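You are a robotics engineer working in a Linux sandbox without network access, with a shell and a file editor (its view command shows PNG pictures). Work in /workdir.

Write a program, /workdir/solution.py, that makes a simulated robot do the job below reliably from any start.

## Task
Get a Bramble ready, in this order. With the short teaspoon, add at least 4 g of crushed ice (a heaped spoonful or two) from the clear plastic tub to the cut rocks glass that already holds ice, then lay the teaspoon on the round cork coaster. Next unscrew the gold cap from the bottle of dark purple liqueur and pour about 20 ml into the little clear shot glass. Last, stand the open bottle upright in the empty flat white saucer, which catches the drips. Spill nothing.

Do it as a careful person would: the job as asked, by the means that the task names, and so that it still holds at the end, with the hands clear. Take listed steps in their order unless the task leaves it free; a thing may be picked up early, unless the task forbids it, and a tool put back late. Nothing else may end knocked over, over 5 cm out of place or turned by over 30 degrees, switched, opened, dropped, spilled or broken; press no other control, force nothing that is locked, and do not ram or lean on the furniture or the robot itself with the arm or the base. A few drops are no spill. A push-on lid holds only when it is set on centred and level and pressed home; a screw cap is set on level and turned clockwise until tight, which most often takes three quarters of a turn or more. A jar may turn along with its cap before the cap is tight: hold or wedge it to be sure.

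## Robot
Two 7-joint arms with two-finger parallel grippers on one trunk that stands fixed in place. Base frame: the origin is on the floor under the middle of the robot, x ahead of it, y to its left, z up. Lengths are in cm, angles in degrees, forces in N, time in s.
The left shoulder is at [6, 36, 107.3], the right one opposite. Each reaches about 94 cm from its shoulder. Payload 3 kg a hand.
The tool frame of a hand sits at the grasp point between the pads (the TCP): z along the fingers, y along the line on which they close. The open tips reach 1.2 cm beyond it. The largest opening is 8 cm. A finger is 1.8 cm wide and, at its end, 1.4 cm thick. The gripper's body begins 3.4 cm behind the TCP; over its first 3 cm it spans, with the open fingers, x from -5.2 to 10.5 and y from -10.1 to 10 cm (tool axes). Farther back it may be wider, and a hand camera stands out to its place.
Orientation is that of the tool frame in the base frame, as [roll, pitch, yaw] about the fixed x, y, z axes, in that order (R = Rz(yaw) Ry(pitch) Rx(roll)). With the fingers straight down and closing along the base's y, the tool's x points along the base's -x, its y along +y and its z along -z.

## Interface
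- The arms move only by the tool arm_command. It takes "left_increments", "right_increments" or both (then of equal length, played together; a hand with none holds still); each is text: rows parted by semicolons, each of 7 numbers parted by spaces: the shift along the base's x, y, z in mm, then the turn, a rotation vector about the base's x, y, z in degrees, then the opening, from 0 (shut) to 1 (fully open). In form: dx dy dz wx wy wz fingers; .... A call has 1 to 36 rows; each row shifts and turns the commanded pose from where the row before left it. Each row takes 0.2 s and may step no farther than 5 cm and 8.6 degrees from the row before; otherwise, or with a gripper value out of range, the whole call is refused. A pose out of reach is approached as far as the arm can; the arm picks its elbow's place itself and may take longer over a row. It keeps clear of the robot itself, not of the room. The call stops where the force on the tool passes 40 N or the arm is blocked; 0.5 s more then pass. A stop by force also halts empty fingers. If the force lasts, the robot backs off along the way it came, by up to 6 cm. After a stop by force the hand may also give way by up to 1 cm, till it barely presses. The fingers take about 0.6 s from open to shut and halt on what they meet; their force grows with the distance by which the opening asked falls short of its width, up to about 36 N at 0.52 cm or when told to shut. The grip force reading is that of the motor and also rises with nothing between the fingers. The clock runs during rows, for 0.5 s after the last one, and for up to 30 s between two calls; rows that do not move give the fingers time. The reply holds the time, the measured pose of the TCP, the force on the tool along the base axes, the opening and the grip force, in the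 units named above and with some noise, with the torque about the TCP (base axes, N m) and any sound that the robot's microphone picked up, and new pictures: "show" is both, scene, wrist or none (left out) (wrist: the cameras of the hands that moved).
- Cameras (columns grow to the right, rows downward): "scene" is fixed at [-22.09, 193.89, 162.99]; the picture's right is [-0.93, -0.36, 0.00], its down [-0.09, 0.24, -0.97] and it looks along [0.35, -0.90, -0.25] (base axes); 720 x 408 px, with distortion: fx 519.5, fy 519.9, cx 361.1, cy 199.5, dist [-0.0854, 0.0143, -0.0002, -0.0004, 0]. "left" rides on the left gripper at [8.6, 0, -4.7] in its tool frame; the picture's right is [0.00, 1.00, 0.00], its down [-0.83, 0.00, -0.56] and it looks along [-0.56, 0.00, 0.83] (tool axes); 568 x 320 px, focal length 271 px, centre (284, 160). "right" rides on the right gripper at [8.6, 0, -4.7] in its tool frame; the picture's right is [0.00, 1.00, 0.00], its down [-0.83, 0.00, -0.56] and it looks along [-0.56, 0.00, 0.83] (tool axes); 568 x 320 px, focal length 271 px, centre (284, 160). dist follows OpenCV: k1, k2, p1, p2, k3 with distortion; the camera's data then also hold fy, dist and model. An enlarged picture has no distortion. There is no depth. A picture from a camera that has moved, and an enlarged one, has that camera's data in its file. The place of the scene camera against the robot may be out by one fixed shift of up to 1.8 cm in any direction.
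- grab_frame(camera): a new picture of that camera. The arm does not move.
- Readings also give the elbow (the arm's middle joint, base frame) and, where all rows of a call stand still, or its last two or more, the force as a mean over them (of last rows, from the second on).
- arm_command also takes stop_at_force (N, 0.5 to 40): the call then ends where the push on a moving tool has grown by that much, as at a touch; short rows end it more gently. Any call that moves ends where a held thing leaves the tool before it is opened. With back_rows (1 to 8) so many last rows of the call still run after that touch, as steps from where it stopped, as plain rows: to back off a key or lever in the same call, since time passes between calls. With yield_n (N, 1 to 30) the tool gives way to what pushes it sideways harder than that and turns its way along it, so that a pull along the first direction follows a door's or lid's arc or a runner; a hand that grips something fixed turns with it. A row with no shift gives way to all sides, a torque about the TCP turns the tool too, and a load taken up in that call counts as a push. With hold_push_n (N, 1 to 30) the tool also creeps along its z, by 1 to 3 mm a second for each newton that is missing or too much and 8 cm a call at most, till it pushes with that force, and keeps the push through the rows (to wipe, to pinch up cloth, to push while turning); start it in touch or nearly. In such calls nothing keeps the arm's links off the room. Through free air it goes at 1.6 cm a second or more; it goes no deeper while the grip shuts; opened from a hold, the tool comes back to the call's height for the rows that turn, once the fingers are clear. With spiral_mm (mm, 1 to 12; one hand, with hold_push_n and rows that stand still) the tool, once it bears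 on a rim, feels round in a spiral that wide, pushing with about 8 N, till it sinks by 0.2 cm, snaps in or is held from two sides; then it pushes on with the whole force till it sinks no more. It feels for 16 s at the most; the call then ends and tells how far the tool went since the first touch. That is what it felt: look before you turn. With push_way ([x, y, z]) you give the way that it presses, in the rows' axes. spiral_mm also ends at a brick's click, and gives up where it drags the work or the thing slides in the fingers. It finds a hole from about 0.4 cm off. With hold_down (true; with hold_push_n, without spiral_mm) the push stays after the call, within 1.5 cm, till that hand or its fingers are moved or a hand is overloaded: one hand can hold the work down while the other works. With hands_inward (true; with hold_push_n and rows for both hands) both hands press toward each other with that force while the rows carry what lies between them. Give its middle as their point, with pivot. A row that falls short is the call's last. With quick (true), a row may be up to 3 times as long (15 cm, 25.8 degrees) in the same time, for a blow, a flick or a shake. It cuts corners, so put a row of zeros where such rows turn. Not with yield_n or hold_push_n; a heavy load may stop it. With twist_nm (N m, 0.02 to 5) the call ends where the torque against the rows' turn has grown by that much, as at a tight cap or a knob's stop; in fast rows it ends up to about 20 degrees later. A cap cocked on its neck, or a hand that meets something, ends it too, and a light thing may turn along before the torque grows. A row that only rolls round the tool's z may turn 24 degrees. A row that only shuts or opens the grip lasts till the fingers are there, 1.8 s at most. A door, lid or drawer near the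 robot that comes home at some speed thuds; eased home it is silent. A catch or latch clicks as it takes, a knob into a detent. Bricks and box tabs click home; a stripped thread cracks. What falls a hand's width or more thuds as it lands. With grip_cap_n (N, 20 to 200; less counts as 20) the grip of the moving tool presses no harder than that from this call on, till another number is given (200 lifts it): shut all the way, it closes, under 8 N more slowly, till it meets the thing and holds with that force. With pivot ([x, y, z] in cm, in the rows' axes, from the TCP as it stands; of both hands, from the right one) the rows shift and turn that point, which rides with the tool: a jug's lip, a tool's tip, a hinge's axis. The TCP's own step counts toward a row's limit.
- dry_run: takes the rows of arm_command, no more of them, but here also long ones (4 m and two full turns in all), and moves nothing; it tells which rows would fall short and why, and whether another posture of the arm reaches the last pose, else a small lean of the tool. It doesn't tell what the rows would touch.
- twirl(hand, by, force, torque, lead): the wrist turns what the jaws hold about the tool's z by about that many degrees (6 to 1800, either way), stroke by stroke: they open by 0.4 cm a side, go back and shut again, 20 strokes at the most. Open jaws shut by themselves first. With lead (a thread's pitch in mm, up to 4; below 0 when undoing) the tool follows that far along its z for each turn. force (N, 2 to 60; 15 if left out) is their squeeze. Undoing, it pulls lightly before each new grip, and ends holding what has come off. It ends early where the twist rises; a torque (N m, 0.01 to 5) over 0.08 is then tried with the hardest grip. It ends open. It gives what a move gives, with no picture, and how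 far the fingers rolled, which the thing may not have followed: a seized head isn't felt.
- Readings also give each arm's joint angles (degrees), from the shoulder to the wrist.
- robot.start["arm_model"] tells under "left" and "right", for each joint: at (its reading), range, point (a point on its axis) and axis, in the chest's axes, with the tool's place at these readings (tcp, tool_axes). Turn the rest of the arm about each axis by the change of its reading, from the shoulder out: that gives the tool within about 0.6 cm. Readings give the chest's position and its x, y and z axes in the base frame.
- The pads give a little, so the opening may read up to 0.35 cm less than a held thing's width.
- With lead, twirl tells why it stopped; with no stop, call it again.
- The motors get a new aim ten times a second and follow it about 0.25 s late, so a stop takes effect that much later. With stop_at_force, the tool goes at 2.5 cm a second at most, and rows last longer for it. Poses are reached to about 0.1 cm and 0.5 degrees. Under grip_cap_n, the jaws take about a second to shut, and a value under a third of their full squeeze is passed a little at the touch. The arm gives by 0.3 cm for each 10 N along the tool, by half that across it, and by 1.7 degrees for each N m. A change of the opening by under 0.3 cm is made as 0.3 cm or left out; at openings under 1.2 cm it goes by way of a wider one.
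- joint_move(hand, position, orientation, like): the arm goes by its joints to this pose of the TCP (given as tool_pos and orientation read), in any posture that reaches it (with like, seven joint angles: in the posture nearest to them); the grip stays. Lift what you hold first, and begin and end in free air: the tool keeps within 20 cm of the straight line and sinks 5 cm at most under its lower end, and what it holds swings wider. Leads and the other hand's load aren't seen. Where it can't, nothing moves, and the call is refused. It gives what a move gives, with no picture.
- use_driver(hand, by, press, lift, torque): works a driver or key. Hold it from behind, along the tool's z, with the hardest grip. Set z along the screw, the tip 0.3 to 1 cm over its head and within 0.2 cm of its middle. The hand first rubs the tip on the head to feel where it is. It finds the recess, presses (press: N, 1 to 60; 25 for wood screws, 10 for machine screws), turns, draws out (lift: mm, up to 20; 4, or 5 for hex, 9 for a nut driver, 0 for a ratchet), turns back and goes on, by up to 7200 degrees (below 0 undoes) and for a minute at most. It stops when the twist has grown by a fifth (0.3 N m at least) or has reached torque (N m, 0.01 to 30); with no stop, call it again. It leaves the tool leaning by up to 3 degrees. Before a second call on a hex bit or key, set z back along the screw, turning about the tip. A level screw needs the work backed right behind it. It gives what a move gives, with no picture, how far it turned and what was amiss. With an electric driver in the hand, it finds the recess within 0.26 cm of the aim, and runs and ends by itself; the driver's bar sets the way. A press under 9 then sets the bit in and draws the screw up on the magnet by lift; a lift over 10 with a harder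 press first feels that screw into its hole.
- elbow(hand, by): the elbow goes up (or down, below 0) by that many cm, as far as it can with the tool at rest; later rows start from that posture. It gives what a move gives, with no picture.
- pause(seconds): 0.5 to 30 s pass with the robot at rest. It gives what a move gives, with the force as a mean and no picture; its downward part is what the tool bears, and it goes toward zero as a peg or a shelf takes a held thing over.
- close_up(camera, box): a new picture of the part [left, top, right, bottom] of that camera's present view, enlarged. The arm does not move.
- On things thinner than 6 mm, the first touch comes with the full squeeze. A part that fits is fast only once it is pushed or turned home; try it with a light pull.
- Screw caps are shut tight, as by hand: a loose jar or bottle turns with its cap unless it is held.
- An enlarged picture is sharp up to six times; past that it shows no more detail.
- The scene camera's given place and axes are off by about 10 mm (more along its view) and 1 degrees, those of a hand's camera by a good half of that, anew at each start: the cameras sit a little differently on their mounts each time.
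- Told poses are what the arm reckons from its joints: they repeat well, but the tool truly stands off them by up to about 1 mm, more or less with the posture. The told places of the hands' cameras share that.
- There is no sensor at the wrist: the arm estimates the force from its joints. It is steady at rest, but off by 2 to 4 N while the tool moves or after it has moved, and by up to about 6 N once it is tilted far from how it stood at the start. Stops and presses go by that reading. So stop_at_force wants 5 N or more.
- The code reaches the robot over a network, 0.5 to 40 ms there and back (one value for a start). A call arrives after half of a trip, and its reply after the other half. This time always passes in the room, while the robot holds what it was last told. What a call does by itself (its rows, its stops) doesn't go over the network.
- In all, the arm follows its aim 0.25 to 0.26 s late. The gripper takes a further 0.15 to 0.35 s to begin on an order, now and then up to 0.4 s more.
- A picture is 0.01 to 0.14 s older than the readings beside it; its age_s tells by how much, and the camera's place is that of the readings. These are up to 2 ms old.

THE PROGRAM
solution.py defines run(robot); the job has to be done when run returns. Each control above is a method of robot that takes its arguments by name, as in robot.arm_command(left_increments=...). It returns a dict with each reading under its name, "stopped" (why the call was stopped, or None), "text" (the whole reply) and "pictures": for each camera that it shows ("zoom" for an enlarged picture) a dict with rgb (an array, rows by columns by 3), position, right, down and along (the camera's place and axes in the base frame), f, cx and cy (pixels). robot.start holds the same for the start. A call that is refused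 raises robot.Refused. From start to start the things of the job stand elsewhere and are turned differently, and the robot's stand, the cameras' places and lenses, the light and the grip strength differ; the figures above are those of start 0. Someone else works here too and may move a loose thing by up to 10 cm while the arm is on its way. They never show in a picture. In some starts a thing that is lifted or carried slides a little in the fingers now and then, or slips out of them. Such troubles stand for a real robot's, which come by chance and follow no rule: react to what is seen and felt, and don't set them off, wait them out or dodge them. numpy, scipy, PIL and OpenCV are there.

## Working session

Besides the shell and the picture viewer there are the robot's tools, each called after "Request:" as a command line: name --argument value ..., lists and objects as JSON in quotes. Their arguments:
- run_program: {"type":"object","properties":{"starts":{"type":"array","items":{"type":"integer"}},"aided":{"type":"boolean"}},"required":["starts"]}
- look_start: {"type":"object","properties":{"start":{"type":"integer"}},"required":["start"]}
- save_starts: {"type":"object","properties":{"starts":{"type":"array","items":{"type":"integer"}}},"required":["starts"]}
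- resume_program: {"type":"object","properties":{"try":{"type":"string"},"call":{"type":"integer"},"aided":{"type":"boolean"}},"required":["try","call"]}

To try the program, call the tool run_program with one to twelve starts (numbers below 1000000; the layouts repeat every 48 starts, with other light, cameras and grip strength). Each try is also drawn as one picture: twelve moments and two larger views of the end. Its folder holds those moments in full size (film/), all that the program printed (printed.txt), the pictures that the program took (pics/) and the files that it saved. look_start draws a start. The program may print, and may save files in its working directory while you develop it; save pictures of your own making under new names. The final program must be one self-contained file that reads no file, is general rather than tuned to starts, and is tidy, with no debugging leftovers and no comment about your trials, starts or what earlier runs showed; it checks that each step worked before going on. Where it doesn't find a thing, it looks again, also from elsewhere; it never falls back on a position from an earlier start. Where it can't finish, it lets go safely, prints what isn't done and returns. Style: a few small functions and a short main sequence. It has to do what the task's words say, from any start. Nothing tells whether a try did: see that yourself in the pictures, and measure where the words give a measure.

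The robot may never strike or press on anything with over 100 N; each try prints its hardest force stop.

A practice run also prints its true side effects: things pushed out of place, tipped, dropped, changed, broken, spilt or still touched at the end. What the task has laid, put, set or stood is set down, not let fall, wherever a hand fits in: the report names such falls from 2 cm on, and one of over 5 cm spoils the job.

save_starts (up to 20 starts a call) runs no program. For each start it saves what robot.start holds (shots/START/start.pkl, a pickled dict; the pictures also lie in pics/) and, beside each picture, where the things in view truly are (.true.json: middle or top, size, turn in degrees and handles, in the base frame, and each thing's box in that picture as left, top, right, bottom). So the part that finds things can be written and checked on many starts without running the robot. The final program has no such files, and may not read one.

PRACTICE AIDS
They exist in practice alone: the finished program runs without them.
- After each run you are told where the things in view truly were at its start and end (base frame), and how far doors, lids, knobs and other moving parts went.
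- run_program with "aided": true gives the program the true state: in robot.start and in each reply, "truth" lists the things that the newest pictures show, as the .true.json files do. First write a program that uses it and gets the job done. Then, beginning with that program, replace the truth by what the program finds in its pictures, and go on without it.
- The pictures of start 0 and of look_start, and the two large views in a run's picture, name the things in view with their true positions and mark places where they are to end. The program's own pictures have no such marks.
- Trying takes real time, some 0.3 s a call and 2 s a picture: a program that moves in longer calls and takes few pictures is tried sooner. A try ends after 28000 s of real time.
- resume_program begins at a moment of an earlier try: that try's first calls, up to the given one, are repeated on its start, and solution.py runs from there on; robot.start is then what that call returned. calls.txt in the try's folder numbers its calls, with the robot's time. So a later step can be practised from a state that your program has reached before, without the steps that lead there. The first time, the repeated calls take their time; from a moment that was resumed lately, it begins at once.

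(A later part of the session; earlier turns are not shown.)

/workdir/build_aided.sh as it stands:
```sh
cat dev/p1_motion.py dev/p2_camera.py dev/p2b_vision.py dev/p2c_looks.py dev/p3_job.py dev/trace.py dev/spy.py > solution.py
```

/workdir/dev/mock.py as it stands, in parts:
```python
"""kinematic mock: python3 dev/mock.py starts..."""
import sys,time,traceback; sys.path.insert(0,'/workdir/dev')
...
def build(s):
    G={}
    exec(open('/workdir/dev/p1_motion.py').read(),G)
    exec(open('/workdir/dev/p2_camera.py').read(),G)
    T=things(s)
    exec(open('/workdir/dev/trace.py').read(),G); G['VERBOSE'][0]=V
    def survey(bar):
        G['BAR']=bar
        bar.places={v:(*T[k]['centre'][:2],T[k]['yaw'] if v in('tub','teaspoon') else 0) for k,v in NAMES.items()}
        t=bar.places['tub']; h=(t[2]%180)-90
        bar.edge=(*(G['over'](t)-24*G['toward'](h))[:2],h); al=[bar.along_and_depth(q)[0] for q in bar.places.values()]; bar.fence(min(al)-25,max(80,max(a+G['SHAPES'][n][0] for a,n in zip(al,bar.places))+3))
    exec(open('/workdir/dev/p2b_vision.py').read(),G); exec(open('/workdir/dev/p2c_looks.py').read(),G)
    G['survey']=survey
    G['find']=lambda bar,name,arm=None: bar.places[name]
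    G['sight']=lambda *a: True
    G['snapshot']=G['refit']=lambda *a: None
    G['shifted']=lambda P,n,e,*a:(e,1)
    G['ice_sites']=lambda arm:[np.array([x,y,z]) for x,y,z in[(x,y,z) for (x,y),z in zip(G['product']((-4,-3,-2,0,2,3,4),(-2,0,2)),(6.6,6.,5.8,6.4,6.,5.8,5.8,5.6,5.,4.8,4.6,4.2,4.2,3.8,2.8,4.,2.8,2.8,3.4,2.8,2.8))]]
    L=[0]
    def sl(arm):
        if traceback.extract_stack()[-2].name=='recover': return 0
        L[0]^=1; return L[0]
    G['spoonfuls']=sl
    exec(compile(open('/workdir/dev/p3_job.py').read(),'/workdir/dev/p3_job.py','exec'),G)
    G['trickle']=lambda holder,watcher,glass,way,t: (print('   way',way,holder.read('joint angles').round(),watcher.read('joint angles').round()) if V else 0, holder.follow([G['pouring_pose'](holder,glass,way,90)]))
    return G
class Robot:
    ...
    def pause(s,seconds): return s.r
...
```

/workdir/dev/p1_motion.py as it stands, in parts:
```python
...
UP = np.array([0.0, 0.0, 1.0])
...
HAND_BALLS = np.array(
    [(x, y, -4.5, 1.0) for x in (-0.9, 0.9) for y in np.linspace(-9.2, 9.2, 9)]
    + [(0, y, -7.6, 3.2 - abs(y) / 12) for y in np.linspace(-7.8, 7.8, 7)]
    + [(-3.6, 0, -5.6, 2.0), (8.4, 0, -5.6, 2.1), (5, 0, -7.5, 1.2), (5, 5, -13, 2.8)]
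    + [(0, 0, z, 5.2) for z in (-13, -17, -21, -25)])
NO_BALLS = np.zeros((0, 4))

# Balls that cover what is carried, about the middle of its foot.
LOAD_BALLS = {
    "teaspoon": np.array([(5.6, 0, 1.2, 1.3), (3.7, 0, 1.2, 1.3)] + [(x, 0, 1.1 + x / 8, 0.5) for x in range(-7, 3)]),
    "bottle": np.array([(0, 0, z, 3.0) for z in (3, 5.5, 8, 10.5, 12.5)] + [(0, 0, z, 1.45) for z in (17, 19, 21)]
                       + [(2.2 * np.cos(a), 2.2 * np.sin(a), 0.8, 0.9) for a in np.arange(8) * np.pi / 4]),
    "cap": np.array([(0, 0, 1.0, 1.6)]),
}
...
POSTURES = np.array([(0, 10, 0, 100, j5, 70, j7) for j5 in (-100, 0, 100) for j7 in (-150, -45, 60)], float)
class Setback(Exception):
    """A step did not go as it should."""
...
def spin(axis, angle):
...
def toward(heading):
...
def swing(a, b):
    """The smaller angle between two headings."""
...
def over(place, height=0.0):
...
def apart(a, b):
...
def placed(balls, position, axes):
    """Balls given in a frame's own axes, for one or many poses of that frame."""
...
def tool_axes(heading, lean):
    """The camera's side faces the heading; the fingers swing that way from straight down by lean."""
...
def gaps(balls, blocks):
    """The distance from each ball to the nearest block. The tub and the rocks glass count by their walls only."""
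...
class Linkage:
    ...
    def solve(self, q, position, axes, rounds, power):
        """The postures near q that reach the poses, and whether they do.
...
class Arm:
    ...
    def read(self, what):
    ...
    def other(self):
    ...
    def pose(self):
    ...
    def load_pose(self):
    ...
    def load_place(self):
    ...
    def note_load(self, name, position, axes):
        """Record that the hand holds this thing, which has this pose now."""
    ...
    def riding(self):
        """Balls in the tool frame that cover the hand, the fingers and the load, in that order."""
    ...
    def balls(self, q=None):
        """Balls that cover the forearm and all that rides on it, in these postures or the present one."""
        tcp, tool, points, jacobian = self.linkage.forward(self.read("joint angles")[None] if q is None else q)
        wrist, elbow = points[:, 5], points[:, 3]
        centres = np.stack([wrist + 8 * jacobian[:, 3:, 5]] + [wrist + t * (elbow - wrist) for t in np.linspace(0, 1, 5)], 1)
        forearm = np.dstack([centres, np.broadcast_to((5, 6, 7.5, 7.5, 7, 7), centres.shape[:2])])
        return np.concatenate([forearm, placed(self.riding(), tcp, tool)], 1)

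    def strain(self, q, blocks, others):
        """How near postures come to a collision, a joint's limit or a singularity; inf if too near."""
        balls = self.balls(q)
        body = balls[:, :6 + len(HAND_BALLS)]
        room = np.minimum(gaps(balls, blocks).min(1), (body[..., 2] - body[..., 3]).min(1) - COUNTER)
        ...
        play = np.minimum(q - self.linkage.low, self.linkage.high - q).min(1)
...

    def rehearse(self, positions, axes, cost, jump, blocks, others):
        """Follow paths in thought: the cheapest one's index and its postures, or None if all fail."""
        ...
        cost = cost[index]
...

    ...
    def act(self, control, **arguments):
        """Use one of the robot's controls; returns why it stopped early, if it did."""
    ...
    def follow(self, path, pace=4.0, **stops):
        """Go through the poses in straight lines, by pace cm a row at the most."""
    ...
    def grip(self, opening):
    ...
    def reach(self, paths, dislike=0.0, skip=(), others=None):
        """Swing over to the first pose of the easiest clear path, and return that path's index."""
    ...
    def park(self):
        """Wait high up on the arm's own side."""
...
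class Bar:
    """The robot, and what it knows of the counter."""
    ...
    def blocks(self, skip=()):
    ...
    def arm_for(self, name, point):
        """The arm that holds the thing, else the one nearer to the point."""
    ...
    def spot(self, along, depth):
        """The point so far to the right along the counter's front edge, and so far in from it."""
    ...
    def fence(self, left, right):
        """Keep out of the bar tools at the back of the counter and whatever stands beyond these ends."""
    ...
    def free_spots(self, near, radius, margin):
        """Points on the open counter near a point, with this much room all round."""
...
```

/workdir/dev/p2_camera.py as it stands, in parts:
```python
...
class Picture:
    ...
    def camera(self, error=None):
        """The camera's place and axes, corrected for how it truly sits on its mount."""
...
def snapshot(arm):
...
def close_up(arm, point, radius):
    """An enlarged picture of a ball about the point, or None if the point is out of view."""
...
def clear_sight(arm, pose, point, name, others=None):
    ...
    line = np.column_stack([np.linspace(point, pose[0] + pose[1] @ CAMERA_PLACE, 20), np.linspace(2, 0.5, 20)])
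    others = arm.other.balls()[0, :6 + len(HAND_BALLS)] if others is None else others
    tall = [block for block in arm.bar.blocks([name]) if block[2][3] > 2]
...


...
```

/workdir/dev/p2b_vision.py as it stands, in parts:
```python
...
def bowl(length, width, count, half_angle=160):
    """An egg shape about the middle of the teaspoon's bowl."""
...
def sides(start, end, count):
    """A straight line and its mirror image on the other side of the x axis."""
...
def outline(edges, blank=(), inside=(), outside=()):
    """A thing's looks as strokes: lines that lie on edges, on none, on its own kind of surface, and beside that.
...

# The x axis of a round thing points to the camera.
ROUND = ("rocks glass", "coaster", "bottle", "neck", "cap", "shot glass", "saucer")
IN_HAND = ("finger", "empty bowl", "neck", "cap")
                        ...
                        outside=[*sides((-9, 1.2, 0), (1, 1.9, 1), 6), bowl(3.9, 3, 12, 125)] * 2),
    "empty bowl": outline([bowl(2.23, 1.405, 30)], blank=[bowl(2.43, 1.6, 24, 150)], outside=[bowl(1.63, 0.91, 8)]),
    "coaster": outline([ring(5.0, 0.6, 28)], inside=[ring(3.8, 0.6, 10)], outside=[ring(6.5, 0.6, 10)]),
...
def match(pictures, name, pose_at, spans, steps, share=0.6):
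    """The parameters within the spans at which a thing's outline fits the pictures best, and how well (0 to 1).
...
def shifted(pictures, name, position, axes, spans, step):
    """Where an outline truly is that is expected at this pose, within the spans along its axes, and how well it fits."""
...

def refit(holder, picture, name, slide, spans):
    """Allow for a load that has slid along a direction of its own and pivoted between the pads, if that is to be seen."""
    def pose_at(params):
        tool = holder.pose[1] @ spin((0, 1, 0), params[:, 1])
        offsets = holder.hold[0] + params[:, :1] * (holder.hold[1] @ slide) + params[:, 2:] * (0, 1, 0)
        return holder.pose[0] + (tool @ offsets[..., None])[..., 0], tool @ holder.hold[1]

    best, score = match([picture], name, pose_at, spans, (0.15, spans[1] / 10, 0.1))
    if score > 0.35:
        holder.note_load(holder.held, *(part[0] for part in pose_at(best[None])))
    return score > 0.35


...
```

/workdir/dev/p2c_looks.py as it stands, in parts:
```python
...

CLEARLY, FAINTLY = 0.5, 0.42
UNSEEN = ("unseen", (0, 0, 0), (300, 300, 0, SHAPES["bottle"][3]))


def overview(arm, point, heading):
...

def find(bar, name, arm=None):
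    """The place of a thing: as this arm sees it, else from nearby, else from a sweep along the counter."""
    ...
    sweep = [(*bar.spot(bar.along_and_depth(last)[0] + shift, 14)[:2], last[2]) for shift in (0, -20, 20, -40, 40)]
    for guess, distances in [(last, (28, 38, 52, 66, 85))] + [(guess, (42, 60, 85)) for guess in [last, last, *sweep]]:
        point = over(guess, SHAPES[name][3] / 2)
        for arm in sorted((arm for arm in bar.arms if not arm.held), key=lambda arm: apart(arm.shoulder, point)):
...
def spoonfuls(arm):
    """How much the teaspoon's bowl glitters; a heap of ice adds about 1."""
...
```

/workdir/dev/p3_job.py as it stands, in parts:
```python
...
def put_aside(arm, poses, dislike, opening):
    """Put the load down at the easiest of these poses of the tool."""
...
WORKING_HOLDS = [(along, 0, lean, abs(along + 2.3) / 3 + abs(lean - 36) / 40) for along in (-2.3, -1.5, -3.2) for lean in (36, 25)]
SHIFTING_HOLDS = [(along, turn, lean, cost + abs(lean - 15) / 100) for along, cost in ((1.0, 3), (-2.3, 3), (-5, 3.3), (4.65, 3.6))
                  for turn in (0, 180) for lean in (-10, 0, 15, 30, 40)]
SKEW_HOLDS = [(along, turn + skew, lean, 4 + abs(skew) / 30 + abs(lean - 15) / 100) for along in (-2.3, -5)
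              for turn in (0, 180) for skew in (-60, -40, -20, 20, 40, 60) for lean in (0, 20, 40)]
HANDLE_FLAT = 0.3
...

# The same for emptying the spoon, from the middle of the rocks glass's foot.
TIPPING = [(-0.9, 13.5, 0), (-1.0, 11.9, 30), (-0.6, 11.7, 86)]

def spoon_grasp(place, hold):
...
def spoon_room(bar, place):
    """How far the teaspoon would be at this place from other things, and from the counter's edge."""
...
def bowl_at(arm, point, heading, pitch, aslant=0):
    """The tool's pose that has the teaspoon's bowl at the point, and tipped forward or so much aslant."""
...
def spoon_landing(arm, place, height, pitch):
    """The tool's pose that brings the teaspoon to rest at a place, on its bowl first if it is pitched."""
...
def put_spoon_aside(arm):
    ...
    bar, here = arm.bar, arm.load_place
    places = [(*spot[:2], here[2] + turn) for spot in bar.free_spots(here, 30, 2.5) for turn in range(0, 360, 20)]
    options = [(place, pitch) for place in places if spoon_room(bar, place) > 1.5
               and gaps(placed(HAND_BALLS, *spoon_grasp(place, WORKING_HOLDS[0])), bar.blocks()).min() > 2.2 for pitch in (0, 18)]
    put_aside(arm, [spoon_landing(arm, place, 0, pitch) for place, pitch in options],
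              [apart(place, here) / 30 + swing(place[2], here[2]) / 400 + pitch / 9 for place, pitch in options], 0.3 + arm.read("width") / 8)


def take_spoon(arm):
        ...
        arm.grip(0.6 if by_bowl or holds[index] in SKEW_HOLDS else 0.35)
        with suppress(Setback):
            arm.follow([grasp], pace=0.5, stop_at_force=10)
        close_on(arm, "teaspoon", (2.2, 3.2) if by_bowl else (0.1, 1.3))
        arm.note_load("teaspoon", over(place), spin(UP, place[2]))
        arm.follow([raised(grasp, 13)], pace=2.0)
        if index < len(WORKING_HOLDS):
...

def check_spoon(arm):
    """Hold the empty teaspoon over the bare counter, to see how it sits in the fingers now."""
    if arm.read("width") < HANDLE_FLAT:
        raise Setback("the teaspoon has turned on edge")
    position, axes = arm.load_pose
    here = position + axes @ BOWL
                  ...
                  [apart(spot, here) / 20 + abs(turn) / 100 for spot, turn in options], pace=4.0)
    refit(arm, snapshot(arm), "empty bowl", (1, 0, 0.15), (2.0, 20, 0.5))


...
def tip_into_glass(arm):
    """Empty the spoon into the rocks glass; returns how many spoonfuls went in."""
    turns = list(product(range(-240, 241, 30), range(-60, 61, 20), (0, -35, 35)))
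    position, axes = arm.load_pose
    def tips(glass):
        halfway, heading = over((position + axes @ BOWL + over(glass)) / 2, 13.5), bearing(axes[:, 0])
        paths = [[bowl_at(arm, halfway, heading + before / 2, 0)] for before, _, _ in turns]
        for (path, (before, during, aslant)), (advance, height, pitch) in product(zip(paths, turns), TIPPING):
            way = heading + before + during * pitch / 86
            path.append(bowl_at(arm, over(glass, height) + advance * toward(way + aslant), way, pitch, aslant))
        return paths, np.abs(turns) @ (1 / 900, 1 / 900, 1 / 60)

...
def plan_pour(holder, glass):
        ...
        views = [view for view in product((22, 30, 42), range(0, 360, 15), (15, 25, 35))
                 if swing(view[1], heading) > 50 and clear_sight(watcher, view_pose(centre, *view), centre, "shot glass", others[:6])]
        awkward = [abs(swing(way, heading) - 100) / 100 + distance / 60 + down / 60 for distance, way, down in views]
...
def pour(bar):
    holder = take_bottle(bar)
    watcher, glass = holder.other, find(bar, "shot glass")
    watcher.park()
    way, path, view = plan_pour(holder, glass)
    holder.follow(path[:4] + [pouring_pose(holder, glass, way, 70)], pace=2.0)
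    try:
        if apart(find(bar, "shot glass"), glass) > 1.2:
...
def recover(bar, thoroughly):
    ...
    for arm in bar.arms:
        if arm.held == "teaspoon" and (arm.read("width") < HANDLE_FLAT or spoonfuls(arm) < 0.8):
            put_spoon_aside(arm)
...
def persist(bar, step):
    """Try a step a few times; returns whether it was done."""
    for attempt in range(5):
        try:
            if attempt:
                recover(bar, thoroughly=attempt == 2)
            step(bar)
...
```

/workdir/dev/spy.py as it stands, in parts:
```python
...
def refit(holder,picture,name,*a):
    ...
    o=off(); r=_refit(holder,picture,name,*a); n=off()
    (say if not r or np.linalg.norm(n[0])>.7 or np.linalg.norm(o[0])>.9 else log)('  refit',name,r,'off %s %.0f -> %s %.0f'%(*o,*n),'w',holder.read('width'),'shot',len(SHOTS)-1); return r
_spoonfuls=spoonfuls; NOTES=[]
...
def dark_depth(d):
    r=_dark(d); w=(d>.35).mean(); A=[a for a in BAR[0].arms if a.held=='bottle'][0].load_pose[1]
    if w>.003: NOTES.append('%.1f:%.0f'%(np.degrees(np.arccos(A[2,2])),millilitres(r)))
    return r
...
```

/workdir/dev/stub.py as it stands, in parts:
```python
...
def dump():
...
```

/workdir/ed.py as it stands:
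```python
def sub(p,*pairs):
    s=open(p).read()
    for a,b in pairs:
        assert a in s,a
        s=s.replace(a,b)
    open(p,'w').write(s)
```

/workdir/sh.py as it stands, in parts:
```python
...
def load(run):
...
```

```bash
cd /workdir && rm -rf dev_bak3 && cp -r dev dev_bak3 && python3 - <<'E'
from ed import sub
sub('dev/p1_motion.py',
('''NO_BALLS = np.zeros((0, 4))
''','''NO_BALLS = np.zeros((0, 4))

# Balls that cover the forearm: the share of the way from wrist to elbow, the offset along the wrist's axis, the radius.
FOREARM = np.array([(0, -8, 5.5), (0.25, -7, 4.5), (0, 0, 6), (0.25, 0, 7), (0.5, 0, 7.5), (0.75, 0, 7), (1, 0, 7)])
BARE_ARM = len(FOREARM) + len(HAND_BALLS)
'''),
('''        wrist, elbow = points[:, 5], points[:, 3]
        centres = np.stack([wrist + 8 * jacobian[:, 3:, 5]] + [wrist + t * (elbow - wrist) for t in np.linspace(0, 1, 5)], 1)
        forearm = np.dstack([centres, np.broadcast_to((5, 6, 7.5, 7.5, 7, 7), centres.shape[:2])])
        return np.concatenate([forearm, placed(self.riding(), tcp, tool)], 1)
''','''        wrist, elbow = points[:, 5], points[:, 3]
        centres = wrist[:, None] + FOREARM[:, :2] @ np.stack([elbow - wrist, jacobian[:, 3:, 5]], 1)
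        forearm = np.dstack([centres, np.broadcast_to(FOREARM[:, 2], centres.shape[:2])])
        return np.concatenate([forearm, placed(self.riding(), tcp, tool)], 1)
'''),
('body = balls[:, :6 + len(HAND_BALLS)]','body = balls[:, :BARE_ARM]'),
('''    def rehearse(self''','''    def least_strain(self, poses):
        """The strain of the easiest posture for each of the poses."""
        positions, axes = (np.repeat([pose[part] for pose in poses], len(POSTURES), axis=0) for part in (0, 1))
        q, reached = self.linkage.solve(np.tile(POSTURES, (len(poses), 1)), positions, axes, 22, power=3)
        return np.where(reached, self.strain(q, self.bar.blocks(), self.other.balls()[0]), np.inf).reshape(len(poses), -1).min(1)

    def rehearse(self'''))
sub('dev/p2_camera.py',('arm.other.balls()[0, :6 + len(HAND_BALLS)]','arm.other.balls()[0, :BARE_ARM]'))
sub('dev/trace.py',(':6 + len(HAND_BALLS)',':BARE_ARM'))
sub('dev/p2b_vision.py',
('outline([bowl(2.23, 1.405, 30)], blank=[bowl(2.43, 1.6, 24, 150)], outside=[bowl(1.63, 0.91, 8)]),',
 '''outline([bowl(2.23, 1.405, 30), *sides((-1, 0.27, 0.95), (2, 0.21, 1.3), 6)],
                          blank=[bowl(2.43, 1.6, 24, 150)], outside=[bowl(1.63, 0.91, 8)]),'''),
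('''def refit(holder, picture, name, slide, spans):
    """Allow for a load that has slid along a direction of its own and pivoted between the pads, if that is to be seen."""
    def pose_at(params):
        tool = holder.pose[1] @ spin((0, 1, 0), params[:, 1])
        offsets = holder.hold[0] + params[:, :1] * (holder.hold[1] @ slide) + params[:, 2:] * (0, 1, 0)
        return holder.pose[0] + (tool @ offsets[..., None])[..., 0], tool @ holder.hold[1]

    best, score = match([picture], name, pose_at, spans, (0.15, spans[1] / 10, 0.1))
    if score > 0.35:
        holder.note_load(holder.held, *(part[0] for part in pose_at(best[None])))
    return score > 0.35
''','''def refit(holder, picture, name, spine, spans):
    """Allow for how far the load is seen to have slid along its spine, pivoted between the pads, and rolled."""
    def pose_at(params):
        tool, roll = holder.pose[1] @ spin((0, 1, 0), params[:, 1]), spin(spine, params[:, 2])
        offsets = holder.hold[0] + (params[:, :1] * spine + UP - roll @ UP) @ holder.hold[1].T + params[:, 3:] * (0, 1, 0)
        return holder.pose[0] + (tool @ offsets[..., None])[..., 0], tool @ holder.hold[1] @ roll

    best, score = match([picture], name, pose_at, (*spans, 0.1), (0.15, spans[1] / 8, 8, 0.1))
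    if score > FAINTLY:
        holder.note_load(holder.held, *(part[0] for part in pose_at(best[None])))
    return score > FAINTLY
'''),
('''# The x axis of a round thing points to the camera.
''','''CLEARLY, FAINTLY = 0.5, 0.42

# The x axis of a round thing points to the camera.
'''))
sub('dev/p2c_looks.py',('CLEARLY, FAINTLY = 0.5, 0.42\n',''),
('def find(bar, name, arm=None):','def find(bar, name, arm=None, looks=8):'),
('''    for guess, distances in [(last, (28, 38, 52, 66, 85))] + [(guess, (42, 60, 85)) for guess in [last, last, *sweep]]:
''','''    for guess, distances in [(last, (28, 38, 52, 66, 85)), *product([last, last, *sweep], [(42, 60, 85)])][:looks]:
'''))
sub('dev/p3_job.py',
('''    places = [(*spot[:2], here[2] + turn) for spot in bar.free_spots(here, 30, 2.5) for turn in range(0, 360, 20)]
    options = [(place, pitch) for place in places if spoon_room(bar, place) > 1.5
               and gaps(placed(HAND_BALLS, *spoon_grasp(place, WORKING_HOLDS[0])), bar.blocks()).min() > 2.2 for pitch in (0, 18)]
    put_aside(arm, [spoon_landing(arm, place, 0, pitch) for place, pitch in options],
              [apart(place, here) / 30 + swing(place[2], here[2]) / 400 + pitch / 9 for place, pitch in options], 0.3 + arm.read("width") / 8)
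''','''    places = [(*spot[:2], here[2] + turn) for spot in bar.free_spots(here, 30, 2.5) for turn in range(0, 360, 20)]
    places = [place for place in places if spoon_room(bar, place) > 1.5]
    strains = arm.least_strain([spoon_grasp(place, WORKING_HOLDS[0]) for place in places])
    dislike = [2 * strain + apart(place, here) / 30 + swing(place[2], here[2]) / 400 for place, strain in zip(places, strains)]
    put_aside(arm, [spoon_landing(arm, place, 0, pitch) for place, pitch in product(places, (0, 18))],
              np.add.outer(dislike, (0, 2)).ravel(), 0.3 + arm.read("width") / 8)
'''),
('''SHIFTING_HOLDS = [(along, turn, lean, cost + abs(lean - 15) / 100) for along, cost in ((1.0, 3), (-2.3, 3), (-5, 3.3), (4.65, 3.6))''',
 '''SHIFTING_HOLDS = [(along, turn, lean, cost + abs(lean - 15) / 100) for along, cost in ((1.0, 4), (-2.3, 4), (-5, 4.3), (4.65, 4.6))'''),
('lean, 4 + abs(skew) / 30','lean, 5 + abs(skew) / 30'),
('''    refit(arm, snapshot(arm), "empty bowl", (1, 0, 0.15), (2.0, 20, 0.5))
''','''    refit(arm, snapshot(arm), "empty bowl", (0.99, 0, 0.13), (1.8, 16, 32))


def askew(arm):
    """Whether the teaspoon's handle sits so far rolled between the pads that it cannot be trusted with ice."""
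    return arm.read("width") < HANDLE_FLAT or abs(arm.hold[1][1, 1]) < np.cos(np.radians(16))
'''),
('''    if arm.read("width") < HANDLE_FLAT:
        raise Setback("the teaspoon has turned on edge")
''','''    if arm.read("width") < HANDLE_FLAT:
        raise Setback("the teaspoon has turned on edge or slipped out")
'''),
('''        check_spoon(arm)
        taken =''','''        check_spoon(arm)
        if askew(arm):
            raise Setback("the teaspoon sits askew in the fingers")
        taken ='''),
('(arm.read("width") < HANDLE_FLAT or spoonfuls(arm) < 0.8)','(askew(arm) or spoonfuls(arm) < 0.8)'),
('others[:6])]','others[:len(FOREARM)])]'),
('''    watcher, glass = holder.other, find(bar, "shot glass")
    watcher.park()
''','''    with suppress(Setback):
        find(bar, "shot glass", looks=1)
    watcher, glass = holder.other, bar.places["shot glass"]
    watcher.park()
'''),
('''        watcher.park()
        watcher.reach([[view]])
        refit(holder, snapshot(watcher), "neck", UP, (2.5, 10, 0.1))
''','''        glass = bar.places["shot glass"]
        watcher.park()
        watcher.reach([[view]])
        refit(holder, close_up(watcher, over(glass, 8), 12), "neck", UP, (2.5, 10, 0))
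'''),
('for attempt in range(5):','for attempt in range(7):'),
('thoroughly=attempt == 2','thoroughly=attempt % 3 == 0'))
sub('dev/mock.py',("G['find']=lambda bar,name,arm=None: bar.places[name]","G['find']=lambda bar,name,arm=None,looks=8: bar.places[name]"),("G['snapshot']=G['refit']","G['snapshot']=G['close_up']=G['refit']"))
sub('dev/spy.py',("if w>.003: NOTES.append","if w>.003 and (r>0 or not NOTES or NOTES[-1][-2:]!=':0'): NOTES.append"),
("(say if not r or np.linalg.norm(n[0])>.7 or np.linalg.norm(o[0])>.9 else log)('  refit',name,r,","rl=np.degrees(np.arccos(min(1,abs(holder.hold[1][1,1])))) if name!='neck' else 0\n    (say if not r or rl>10 or np.linalg.norm(n[0])>.7 or np.linalg.norm(o[0])>.9 else log)('  refit',name,r,'roll %.0f'%rl,"))
E
time bash mockall.sh
```

```text
0 ok 217 cpu 11 []
1 ok 242 cpu 15 []
2 ok 215 cpu 12 []
3 ok 243 cpu 14 []
4 ok 246 cpu 17 []
5 ok 216 cpu 13 []
6 ok 243 cpu 15 []
7 ok 222 cpu 11 []
8 ok 246 cpu 15 ['Setback: the left arm has no clear way.']
9 ok 247 cpu 16 []
10 ok 249 cpu 16 []
11 ok 221 cpu 11 []
12 ok 249 cpu 16 []
13 ok 217 cpu 11 []
14 ok 215 cpu 10 []
15 ok 219 cpu 10 []
16 ok 246 cpu 15 []
17 ok 241 cpu 15 []
18 ok 217 cpu 11 []
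19 ok 215 cpu 12 []
20 ok 218 cpu 12 []
21 ok 218 cpu 12 []
22 ok 220 cpu 11 []
23 ok 216 cpu 16 []
24 ok 217 cpu 10 []
25 ok 215 cpu 13 []
26 ok 242 cpu 14 []
27 ok 219 cpu 11 []
28 ok 270 cpu 19 ['Setback: the left arm has no clear way.']
29 ok 219 cpu 12 []
30 ok 218 cpu 11 []
31 ok 217 cpu 12 []
real	3m34.518s
user	6m55.501s
sys	0m4.243s
```

```bash
cd /workdir && OMP_NUM_THREADS=1 python3 dev/mock.py -v 28 | cut -c1-200 | head -50
```

```text
  plan park right 0/3 end [ 40.4 -60.1 132. ] q [-24. -22.  -8. 104.  -3.  97.   3.] ease [34.2 42.7 54.1 69.7  4.4] cpu 0.1
  plan take_spoon left 3/118 end [55.9 20.1 91.6] q [ 11.  20.   4. 113.   8.  71.  17.] ease [ 1.3  3.1 56.6 58.9  3.3] cpu 1.2
  plan check_spoon left 24/66 end [ 61.1  21.1 103.9] q [10. 21.  3. 93.  7. 90. 17.] ease [ 3.4 15.4 56.6 69.   3.8] cpu 0.1
  plan scoop left 18/180 end [ 72.   26.5 103.4] q [ 31.  26. -34.  94.  42.  70.  72.] ease [ 0.8  9.6 51.9 20.6  2.9] cpu 0.5
  plan FAILED tip_into_glass left 357 [ 30.7  26.2 -34.5  94.3  42.4  70.3  71.7]
     n 19 finite 18 bad [0 0 0 1 0] e.g. [ 57.5  39.3 -53.7  80.8  26.6  76.   93.6] [ 1.8 18.1 46.4 25.4  3. ]
     n 18 finite 15 bad [0 0 0 3 0] e.g. [ 61.   47.5 -59.2  72.2  20.8  83.3  97.7] [ 1.9 16.4 44.6 21.3  2.6]
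     n 15 finite 8 bad [7 0 0 1 0] e.g. [ 61.4  57.1 -64.2  60.9  16.6  92.5  99.6] [ 2.  14.6 44.5 19.4  2.1]
     n 8 finite 0 bad [8 0 0 2 0] e.g. [ 57.4  67.1 -68.1  44.2  12.7 103.9 100.2] [-1.  12.8 44.  18.8  1.1]
Setback: the left arm has no clear way.
  plan park right 0/3 end [ 40.4 -60.1 132. ] q [-24. -22.  -8. 104.  -3.  97.   3.] ease [34.2 42.7 55.7 69.7  4.4] cpu 0.0
  plan put_aside left 504/960 end [63.5 44.6 91.6] q [ -5.  21. -10. 114.  34.  57.  54.] ease [ 2.2  3.1 62.3 47.   3.5] cpu 1.0
  plan park left 0/3 end [ 40.4  60.1 132. ] q [-18. -22. -12. 104.  -5.  97.   5.] ease [34.9 42.6 57.7 69.8  4.4] cpu 0.0
  plan park right 0/3 end [ 40.4 -60.1 132. ] q [-24. -22.  -8. 104.  -3.  97.   3.] ease [34.2 42.7 57.7 69.7  4.4] cpu 0.0
  plan park right 0/3 end [ 40.4 -60.1 132. ] q [-24. -22.  -8. 104.  -3.  97.   3.] ease [34.2 42.7 57.7 69.7  4.4] cpu 0.0
  plan take_spoon left 0/118 end [63.5 45.4 91.7] q [-17.  24.  -1. 110.  39.  65.  49.] ease [ 2.   2.1 64.2 49.5  3.6] cpu 0.8
  plan check_spoon left 69/105 end [ 67.   49.4 104. ] q [-19.  23.  -4.  94.  35.  81.  56.] ease [ 6.3 14.4 64.8 61.9  3.9] cpu 0.1
  plan scoop left 18/180 end [ 72.   27.3 103.5] q [ 16.  25. -21.  95.  48.  72.  67.] ease [ 0.9 10.4 55.  25.3  3. ] cpu 0.9
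  plan tip_into_glass left 174/357 end [ 72.1   9.3 108.7] q [ 69.  51. -57.  71.  -9.  79.  95.] ease [ 0.7 13.7 41.  23.9  2.6] cpu 0.3
  plan check_spoon left 42/78 end [ 61.   17.5 104. ] q [ 52.   8. -44. 120.  49.  60.  71.] ease [ 2.9 14.4 52.9 47.5  3.8] cpu 0.1
  plan scoop left 55/180 end [ 72.   28.3 103.5] q [ 19.  26. -26.  94.  49.  74.  66.] ease [ 0.9 10.3 53.4 22.1  3. ] cpu 0.8
  plan tip_into_glass left 174/357 end [ 72.1   9.3 108.7] q [ 71.  54. -62.  71.  -5.  79.  93.] ease [ 0.4 13.7 40.4 26.2  2.6] cpu 0.3
  plan check_spoon left 42/78 end [ 61.   17.5 104. ] q [ 57.   9. -49. 119.  50.  60.  70.] ease [ 2.9 14.4 52.2 48.2  3.5] cpu 0.1
  plan lay_spoon left 42/54 end [54.6 42.4 92.2] q [-14.   8.  -3. 134.  47.  54.  49.] ease [ 8.8  2.6 59.  39.9  4.6] cpu 1.0
  plan park left 0/3 end [ 40.4  60.1 132. ] q [-24. -22.  -8. 104.  -3.  97.   3.] ease [34.9 42.7 56.8 69.7  4.4] cpu 0.0
  plan park left 0/3 end [ 40.4  60.1 132. ] q [-24. -22.  -8. 104.  -3.  97.   3.] ease [34.9 42.7 56.8 69.7  4.4] cpu 0.0
  plan take_bottle right 12/48 end [51.7 -0.5 99.3] q [ 14.  15.   7. 132. 105.  76.  31.] ease [ 2.7  3.9 55.6 36.4  5.4] cpu 0.5
  plan carry_bottle right 16/1122 end [54.  -0.5 99.8] q [ 11.  18.   9. 128. 104.  75.  32.] ease [ 2.1  3.9 54.6 41.1  5.5] cpu 1.0
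  plan reach_for_cap left 7/24 end [ 54.   -0.2 112.7] q [ 24.   8.  14. 101.  -2.  72. -52.] ease [17.  26.2  4.6 65.   3.4] cpu 0.3
  plan put_aside left 105/368 end [53.  14.8 91.5] q [ 16.   8.   8. 134.  -2.  38. -59.] ease [ 2.9  5.   6.5 40.1  4.2] cpu 0.7
  plan park left 0/3 end [ 40.4  60.1 132. ] q [-24. -22.  -8. 104.  -3.  97.   3.] ease [35.  42.7 55.9 69.7  4.4] cpu 0.0
  plan park left 0/3 end [ 40.4  60.1 132. ] q [-24. -22.  -8. 104.  -3.  97.   3.] ease [35.  42.7 55.9 69.7  4.4] cpu 0.0
  plan plan_pour right 105/336 end [ 69.4 -17.4 101.3] q [ 41.  25. -26.  96.   4.  62.  89.] ease [ 2.2  4.5 51.3 29.6  3.7] cpu 0.5
  plan plan_pour left 28/100 end [ 60.    5.8 102.4] q [  33.    6.   -4.  127.   82.   23. -103.] ease [ 4.8  7.8 11.2 47.3  2.5] cpu 0.8
  plan park left 0/3 end [ 40.4  60.1 132. ] q [-24. -22.  -8. 104.  -3.  97.   3.] ease [35.  42.7 54.9 69.7  4.4] cpu 0.0
  plan pour left 0/1 end [ 60.    5.8 102.4] q [  33.    6.   -4.  127.   82.   23. -103.] ease [ 4.8  7.8 11.2 47.3  2.5] cpu 0.0
   way (105, 0, 1.5) [ 28.  25. -17.  97.  24.  62.  76.] [  33.    6.   -4.  127.   82.   23. -103.]
  plan park left 0/3 end [ 40.4  60.1 132. ] q [-24. -22.  -8. 104.  -3.  97.   3.] ease [35.  42.7 54.5 69.7  4.4] cpu 0.0
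  plan carry_bottle right 8/102 end [ 62.2 -38.3  99.8] q [ -2.   5. -10. 145. 138.  66.  20.] ease [ 1.9  4.4 60.3 26.2  4.1] cpu 0.1
  plan park left 0/3 end [ 40.4  60.1 132. ] q [-24. -22.  -8. 104.  -3.  97.   3.] ease [35.  42.7 59.1 69.7  4.4] cpu 0.0
  plan park right 0/3 end [ 40.4 -60.1 132. ] q [-24. -22.  -8. 104.  -3.  97.   3.] ease [29.3 42.7 56.8 69.7  4.4] cpu 0.0
Done: the ice is in, and 0 ml are poured.
28 ok 270 cpu 18 []
```

```bash
cd /workdir && cat dev/devrun.py dev/e9.py; cat > t64.py <<'E'
from sh import *
import pickle
for run in ('020_start1','020_start3','020_start7'):
    S,_=load(run)
    for i,s in enumerate(S):
        if s['tag']=='spoonfuls': print(run,i,s['call'],s['time'],s['who'][-4:])
    i=[i for i,s in enumerate(S) if s['tag']=='spoonfuls'][0]
    pickle.dump({k:S[i][k] for k in('hold','places','edge','error','call')},open(f'/workdir/v/state_{run}.pkl','wb'))
E
python3 t64.py; sed -n 75,100p runs/020_start1/calls.txt | tr '\n' ';'
```

```text
def run(robot):
    robot=Spy(robot); bar=Bar(robot); BAR.append(bar); VERBOSE[0]=False
    try:
        for step in STEPS:
            print('==',step.__name__,bar.reading['time'],'real %.0f'%(_time.time()-T0))
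            if not persist(bar,step): print('GAVE UP'); break
        print('== end',bar.reading['time'],'real %.0f'%(_time.time()-T0))
    except Exception as e:
        print('FAILED',repr(e),[f'{f.name}:{f.lineno}' for f in _tb.extract_tb(e.__traceback__)])
    dump()
T0=_time.time()
def run(robot):
    r=robot.start
    print({k:v for k,v in r.items() if 'left' in k or k in('stopped',)})
    print(r['text'][:600])
    print(robot.dry_run(left_increments='0 0 10 0 0 0 0')['text'])
020_start1 20 100 134.8 ['add_ice', 'tip_into_glass', 'spoonfuls', 'spoonfuls']
020_start1 21 104 144.5 ['add_ice', 'tip_into_glass', 'spoonfuls', 'spoonfuls']
020_start1 26 122 169.7 ['add_ice', 'tip_into_glass', 'spoonfuls', 'spoonfuls']
020_start1 27 126 178.9 ['add_ice', 'tip_into_glass', 'spoonfuls', 'spoonfuls']
020_start3 20 100 131.8 ['add_ice', 'tip_into_glass', 'spoonfuls', 'spoonfuls']
020_start3 21 104 141.1 ['add_ice', 'tip_into_glass', 'spoonfuls', 'spoonfuls']
020_start3 26 122 164.5 ['add_ice', 'tip_into_glass', 'spoonfuls', 'spoonfuls']
020_start3 27 126 174.5 ['add_ice', 'tip_into_glass', 'spoonfuls', 'spoonfuls']
020_start7 21 97 116.1 ['add_ice', 'tip_into_glass', 'spoonfuls', 'spoonfuls']
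020_start7 22 101 125.8 ['add_ice', 'tip_into_glass', 'spoonfuls', 'spoonfuls']
020_start7 27 119 149.5 ['add_ice', 'tip_into_glass', 'spoonfuls', 'spoonfuls']
020_start7 28 123 158.9 ['add_ice', 'tip_into_glass', 'spoonfuls', 'spoonfuls']
75 100.9 s arm_command;76 101.0 s grab_frame;77 103.2 s arm_command;78 103.2 s grab_frame;79 105.2 s arm_command;80 107.7 s arm_command;81 108.9 s arm_command;82 110.8 s arm_command;83 110.9 s dry_run;84 111.7 s arm_command;85 111.7 s grab_frame;86 112.0 s dry_run;87 113.9 s arm_command;88 118.8 s joint_move;89 118.8 s dry_run;90 120.2 s arm_command;91 120.3 s grab_frame;92 122.0 s arm_command;93 122.0 s grab_frame;94 125.1 s arm_command;95 129.2 s arm_command;96 131.8 s arm_command;97 132.2 s dry_run;98 134.8 s arm_command;99 134.9 s grab_frame;100 135.4 s grab_frame;
```

```bash
cd /workdir && cat > dev/e10.py <<'E'


import pickle
def run(robot):
    st=pickle.load(open('/workdir/shots/1/start.pkl','rb')); now=robot.start
    class R:
        start={**st}; Refused=robot.Refused
        def __getattr__(s,n): return getattr(robot,n)
    bar=Bar(R()); bar.reading=robot.pause(seconds=0.5); s=pickle.load(open('/workdir/v/state_020_start1.pkl','rb'))
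    arm=bar.arms[0]; arm.held,arm.hold,arm.opening,arm.camera_error='teaspoon',s['hold'],0.0,s['error']; bar.places=s['places']
    glass=bar.places['rocks glass']; h=arm.load_place[2]; ims=[]
    for pitch in (0,30,40,48,55,62,70,78,86):
        adv,ht=np.interp(pitch,(0,30,86),(-.9,-1,-.6)),np.interp(pitch,(0,30,86),(13.5,11.9,11.7))
        arm.follow([bowl_at(arm,over(glass,ht)+adv*toward(h),h,pitch)],pace=1.5); arm.act('pause',seconds=0.5)
        P=snapshot(arm); ims.append(P.rgb[:,184:384,::-1]); print(pitch,arm.read('width'))
    cv2.imwrite('tips.png',np.hstack(ims))
E
cat dev/p1_motion.py dev/p2_camera.py dev/p2b_vision.py dev/p2c_looks.py dev/p3_job.py dev/e10.py > solution.py
```

```text
(no output)
```

Request:
resume_program --try "020_start1" --call 100 --aided true

```text
start 1: the program ran to its end; ended at 156 s after 28 calls; force stops 0; side effects: teaspoon is still touched; picture: runs/021_start1/film.png
truly, at the start (base frame, cm): teaspoon middle [50.2, 23.5, 90.7], turned 144.0 degrees; ice tub middle [67.0, 30.0, 94.3], turned 90.0 degrees; cut rocks glass middle [61.1, 10.9, 94.8], turned 101.0 degrees; spare coaster middle [57.8, 48.7, 90.3], turned 105.0 degrees; blackberry liqueur bottle middle [47.0, -4.4, 101.1], turned -173.0 degrees; shot glass middle [56.1, -4.7, 93.0], turned 146.0 degrees; lemon slice dish middle [57.3, -41.1, 90.9], turned -113.0 degrees; lid middle [47.0, -4.4, 111.6], turned -173.0 degrees
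truly, at the end (base frame, cm): teaspoon middle [61.9, 12.0, 106.4], turned -128.0 degrees; ice tub middle [67.0, 30.0, 94.3], turned 90.0 degrees; cut rocks glass middle [61.1, 10.9, 94.8], turned 100.0 degrees; spare coaster middle [57.8, 48.7, 90.3], turned 105.0 degrees; blackberry liqueur bottle middle [47.0, -4.4, 101.1], turned -173.0 degrees; shot glass middle [56.1, -4.7, 93.0], turned 146.0 degrees; lemon slice dish middle [57.3, -41.1, 90.9], turned -113.0 degrees; lid middle [47.0, -4.4, 111.6], turned -173.0 degrees; spirit measure middle [79.5, -12.5, 95.4], turned 90.0 degrees; bar mat middle [88.8, 23.0, 90.5], turned 90.0 degrees; ice scoop middle [92.3, 27.8, 93.3], turned -96.0 degrees; lemon half middle [53.0, -70.0, 94.0], turned 140.0 degrees; steel shaker middle [84.5, -22.5, 99.8], turned 90.0 degrees; lemon half middle [59.0, -61.5, 94.0], turned -170.0 degrees; stemmed bell jigger middle [88.5, 42.3, 97.3], turned 90.0 degrees; bar spoon middle [76.6, -29.5, 91.4], turned 91.0 degrees
0 0.61
30 0.61
40 0.61
48 0.61
55 0.61
62 0.61
70 0.61
78 0.61
86 0.61
```

View /workdir/runs/021_start1/tips.png

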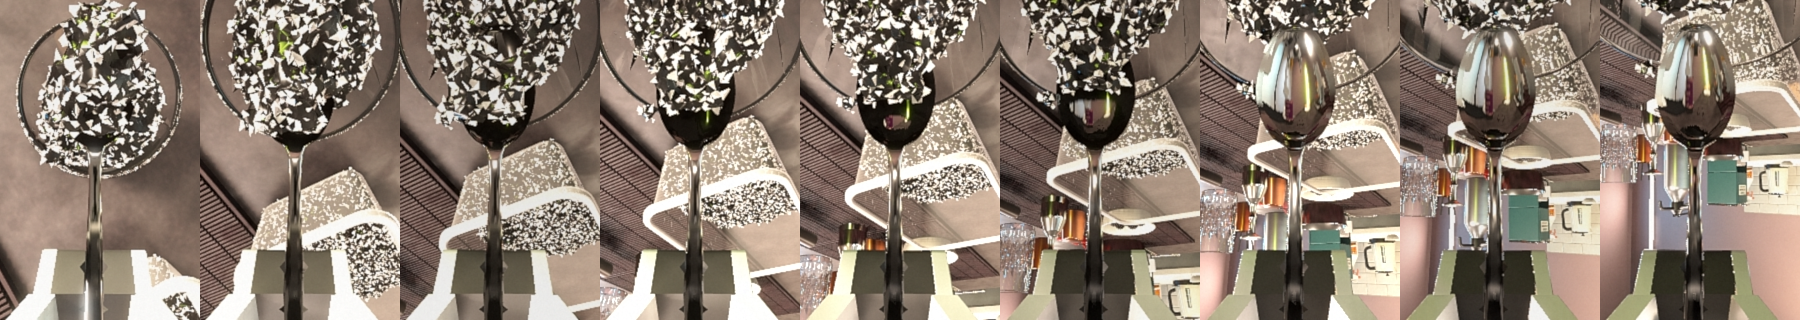

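```bash
cd /workdir && python3 - <<'E'
from ed import sub
sub('dev/p3_job.py',
('''# The same for emptying the spoon, from the middle of the rocks glass's foot.
TIPPING = [(-0.9, 13.5, 0), (-1.0, 11.9, 30), (-0.6, 11.7, 86)]''','''# For emptying the spoon: its advance and height from the middle of the rocks glass's foot, and the share of the full pitch.
TIPPING = [(-0.9, 13.5, 0), (-1.0, 11.9, 0.35), (-0.6, 11.7, 1)]'''),
('''    turns = list(product(range(-240, 241, 30), range(-60, 61, 20), (0, -35, 35)))''','''    turns = list(product(range(-240, 241, 30), range(-60, 61, 20), (0, -35, 35), (0, 12)))'''),
('''for before, _, _ in turns]
        for (path, (before, during, aslant)), (advance, height, pitch) in product(zip(paths, turns), TIPPING):
            way = heading + before + during * pitch / 86
            path.append(bowl_at(arm, over(glass, height) + advance * toward(way + aslant), way, pitch, aslant))
        return paths, np.abs(turns) @ (1 / 900, 1 / 900, 1 / 60)''','''for before, *_ in turns]
        for (path, (before, during, aslant, flatter)), (advance, height, share) in product(zip(paths, turns), TIPPING):
            way = heading + before + during * share
            path.append(bowl_at(arm, over(glass, height) + advance * toward(way + aslant), way, share * (85 - flatter), aslant))
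        return paths, np.abs(turns) @ (1 / 900, 1 / 900, 1 / 60, 1 / 50)'''))
E
cat t59.py
```

```text
"""tipping for forced holds"""
import sys; sys.path.insert(0,'/workdir/dev')
import mock, numpy as np, collections
sl=eval(sys.argv[1]); C=collections.Counter(); F=[]
for k in (0,9,10,12,14,15,17,20,23,24,27,28,1,8,30):
  for along,lean in ((-2.3,36),(-1.5,25),(-3.2,25),(-2.3,15),(-2.3,46)):
    G=mock.build(k); G['SLANTS']=sl; r=mock.Robot(k,G); bar=G['Bar'](r); G['survey'](bar); arm=bar.arm_for('teaspoon',bar.places['tub']); arm.other.park()
    pl=(*bar.spot(0,7)[:2],bar.edge[2]-90); g=G['spoon_grasp'](pl,(along,0,lean,0)); arm.reach([[G['raised'](g,13)]]); arm.grip(.35); arm.grip(0)
    arm.note_load('teaspoon',G['over'](pl,13),G['spin'](G['UP'],pl[2])); S=G['ice_sites'](arm); step='';
    try:
        for _ in range(2):
            step='check'; G['check_spoon'](arm); step='scoop'; t=G['scoop'](arm,S); S=[s-G['UP']*(G['apart'](s,t)<2.5) for s in S]; step='tip'; G['tip_into_glass'](arm)
        C['ok']+=1
    except G['Setback'] as e: F.append((k,along,lean,step))
print(sl,C,F)
```

```bash
cd /workdir && cat > t59.py <<'E'
"""tipping for forced holds"""
import sys; sys.path.insert(0,'/workdir/dev')
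import mock, numpy as np, collections
C=collections.Counter(); F=[]
for k in map(int,sys.argv[1:]):
  for along,lean in ((-2.3,36),(-1.5,25),(-3.2,25),(-2.3,15),(-2.3,46)):
    G=mock.build(k); r=mock.Robot(k,G); bar=G['Bar'](r); G['survey'](bar); arm=bar.arm_for('teaspoon',bar.places['tub']); arm.other.park()
    pl=(*bar.spot(0,7)[:2],bar.edge[2]-90); g=G['spoon_grasp'](pl,(along,0,lean,0)); arm.reach([[G['raised'](g,13)]]); arm.grip(.35); arm.grip(0)
    arm.note_load('teaspoon',G['over'](pl,13),G['spin'](G['UP'],pl[2])); S=G['ice_sites'](arm); step='';
    try:
        for _ in range(2):
            step='check'; G['check_spoon'](arm); step='scoop'; t=G['scoop'](arm,S); S=[s-G['UP']*(G['apart'](s,t)<2.5) for s in S]; step='tip'; G['tip_into_glass'](arm)
        C['ok']+=1
    except G['Setback'] as e: F.append((k,along,lean,step))
print(C,F)
E
export OMP_NUM_THREADS=1; time (python3 t59.py $(seq 0 15) & python3 t59.py $(seq 16 31); wait)
```

```text
Counter({'ok': 64}) [(0, -2.3, 15, 'scoop'), (1, -2.3, 15, 'scoop'), (2, -2.3, 15, 'scoop'), (3, -2.3, 15, 'scoop'), (4, -2.3, 15, 'scoop'), (5, -2.3, 15, 'scoop'), (6, -2.3, 15, 'scoop'), (7, -2.3, 15, 'scoop'), (8, -2.3, 15, 'scoop'), (9, -2.3, 15, 'scoop'), (10, -2.3, 15, 'scoop'), (11, -2.3, 15, 'scoop'), (12, -2.3, 15, 'scoop'), (13, -2.3, 15, 'scoop'), (14, -2.3, 15, 'scoop'), (15, -2.3, 15, 'scoop')]
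Counter({'ok': 64}) [(16, -2.3, 15, 'scoop'), (17, -2.3, 15, 'scoop'), (18, -2.3, 15, 'scoop'), (19, -2.3, 15, 'scoop'), (20, -2.3, 15, 'scoop'), (21, -2.3, 15, 'scoop'), (22, -2.3, 15, 'scoop'), (23, -2.3, 15, 'scoop'), (24, -2.3, 15, 'scoop'), (25, -2.3, 15, 'scoop'), (26, -2.3, 15, 'scoop'), (27, -2.3, 15, 'scoop'), (28, -2.3, 15, 'scoop'), (29, -2.3, 15, 'scoop'), (30, -2.3, 15, 'scoop'), (31, -2.3, 15, 'scoop')]
real	5m31.839s
user	10m53.560s
sys	0m2.112s
```

```bash
cd /workdir && grep "^==" runs/020_start1/log.txt; cat > t64.py <<'E'
from sh import *
import pickle
for run in ('020_start1',):
    S,_=load(run)
    for i,s in enumerate(S):
        if s['tag'] in('reach_for_cap','find') and 'pour' in s['who']+['x'] or s['tag']=='reach_for_cap': print(run,i,s['call'],s['time'],s['who'][-4:],s['hand'])
    i=[i for i,s in enumerate(S) if 'pour' in s['who']][0]
    pickle.dump({k:S[i][k] for k in('hold','other','places','edge','error','call','hand')},open(f'/workdir/v/state_{run}.pkl','wb'))
E
python3 t64.py
cat > dev/e10.py <<'E'


import pickle
def run(robot):
    st=pickle.load(open('/workdir/shots/1/start.pkl','rb')); now=robot.start
    class R:
        start={**st}; Refused=robot.Refused
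        def __getattr__(s,n): return getattr(robot,n)
    bar=Bar(R()); bar.reading=robot.pause(seconds=0.5); s=pickle.load(open('/workdir/v/state_020_start1.pkl','rb'))
    helper,holder=bar.arms; helper.camera_error=s['error']; holder.held,holder.hold,holder.opening='bottle',s['other'][2],0.0; bar.places=s['places']; bar.edge=s['edge']; bar.fence(-60,80)
    options = list(product(range(0, 360, 30), (-70, 70)))
    def descents(cap):
        return [[(cap + up * UP, tool_axes(heading + share * turn, 0)) for up, share in ((10, 1), (10, 0), (1.5, 0))] for heading, turn in options]
    expected = holder.load_pose[0] + 20.6 * holder.load_pose[1][:, 2]
    helper.grip(0.7)
    index = helper.reach(descents(expected), others=holder.balls()[0, :-len(LOAD_BALLS["bottle"])])
    first = snapshot(helper)
    helper.follow(descents(expected)[index][1:2]); P=[first, snapshot(helper)]
    cap, score = shifted(P, "cap", expected, np.eye(3), (1.6, 1.6, 2), 0.2); print('cap',cap-expected,score)
    cap, score = shifted(P, "cap", expected, np.eye(3), (1.6, 1.6, 1), 0.2); print('cap',cap-expected,score)
    cap, score = shifted(P, "neck", holder.load_pose[0], np.eye(3), (1.6, 1.6, 2), 0.2); print('neck',cap-holder.load_pose[0],score)
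    cv2.imwrite('neck.png',np.hstack([p.rgb[:,:,::-1] for p in P]))
E
cat dev/p1_motion.py dev/p2_camera.py dev/p2b_vision.py dev/p2c_looks.py dev/p3_job.py dev/e10.py > solution.py
```

```text
== survey 0.0 call 0
== add_ice 52.2 call 36
== lay_spoon 178.9 call 126
== uncap 202.5 call 148
== put_cap_away 259.1 call 176
== pour 280.3 call 189
== stand_bottle 364.0 call 298
020_start1 36 170 225.4 ['persist', 'persist', 'uncap', 'reach_for_cap'] left
020_start1 37 172 227.8 ['persist', 'persist', 'uncap', 'reach_for_cap'] left
020_start1 38 193 286.5 ['persist', 'persist', 'pour', 'find'] left
020_start1 39 204 304.6 ['persist', 'persist', 'pour', 'find'] left
```

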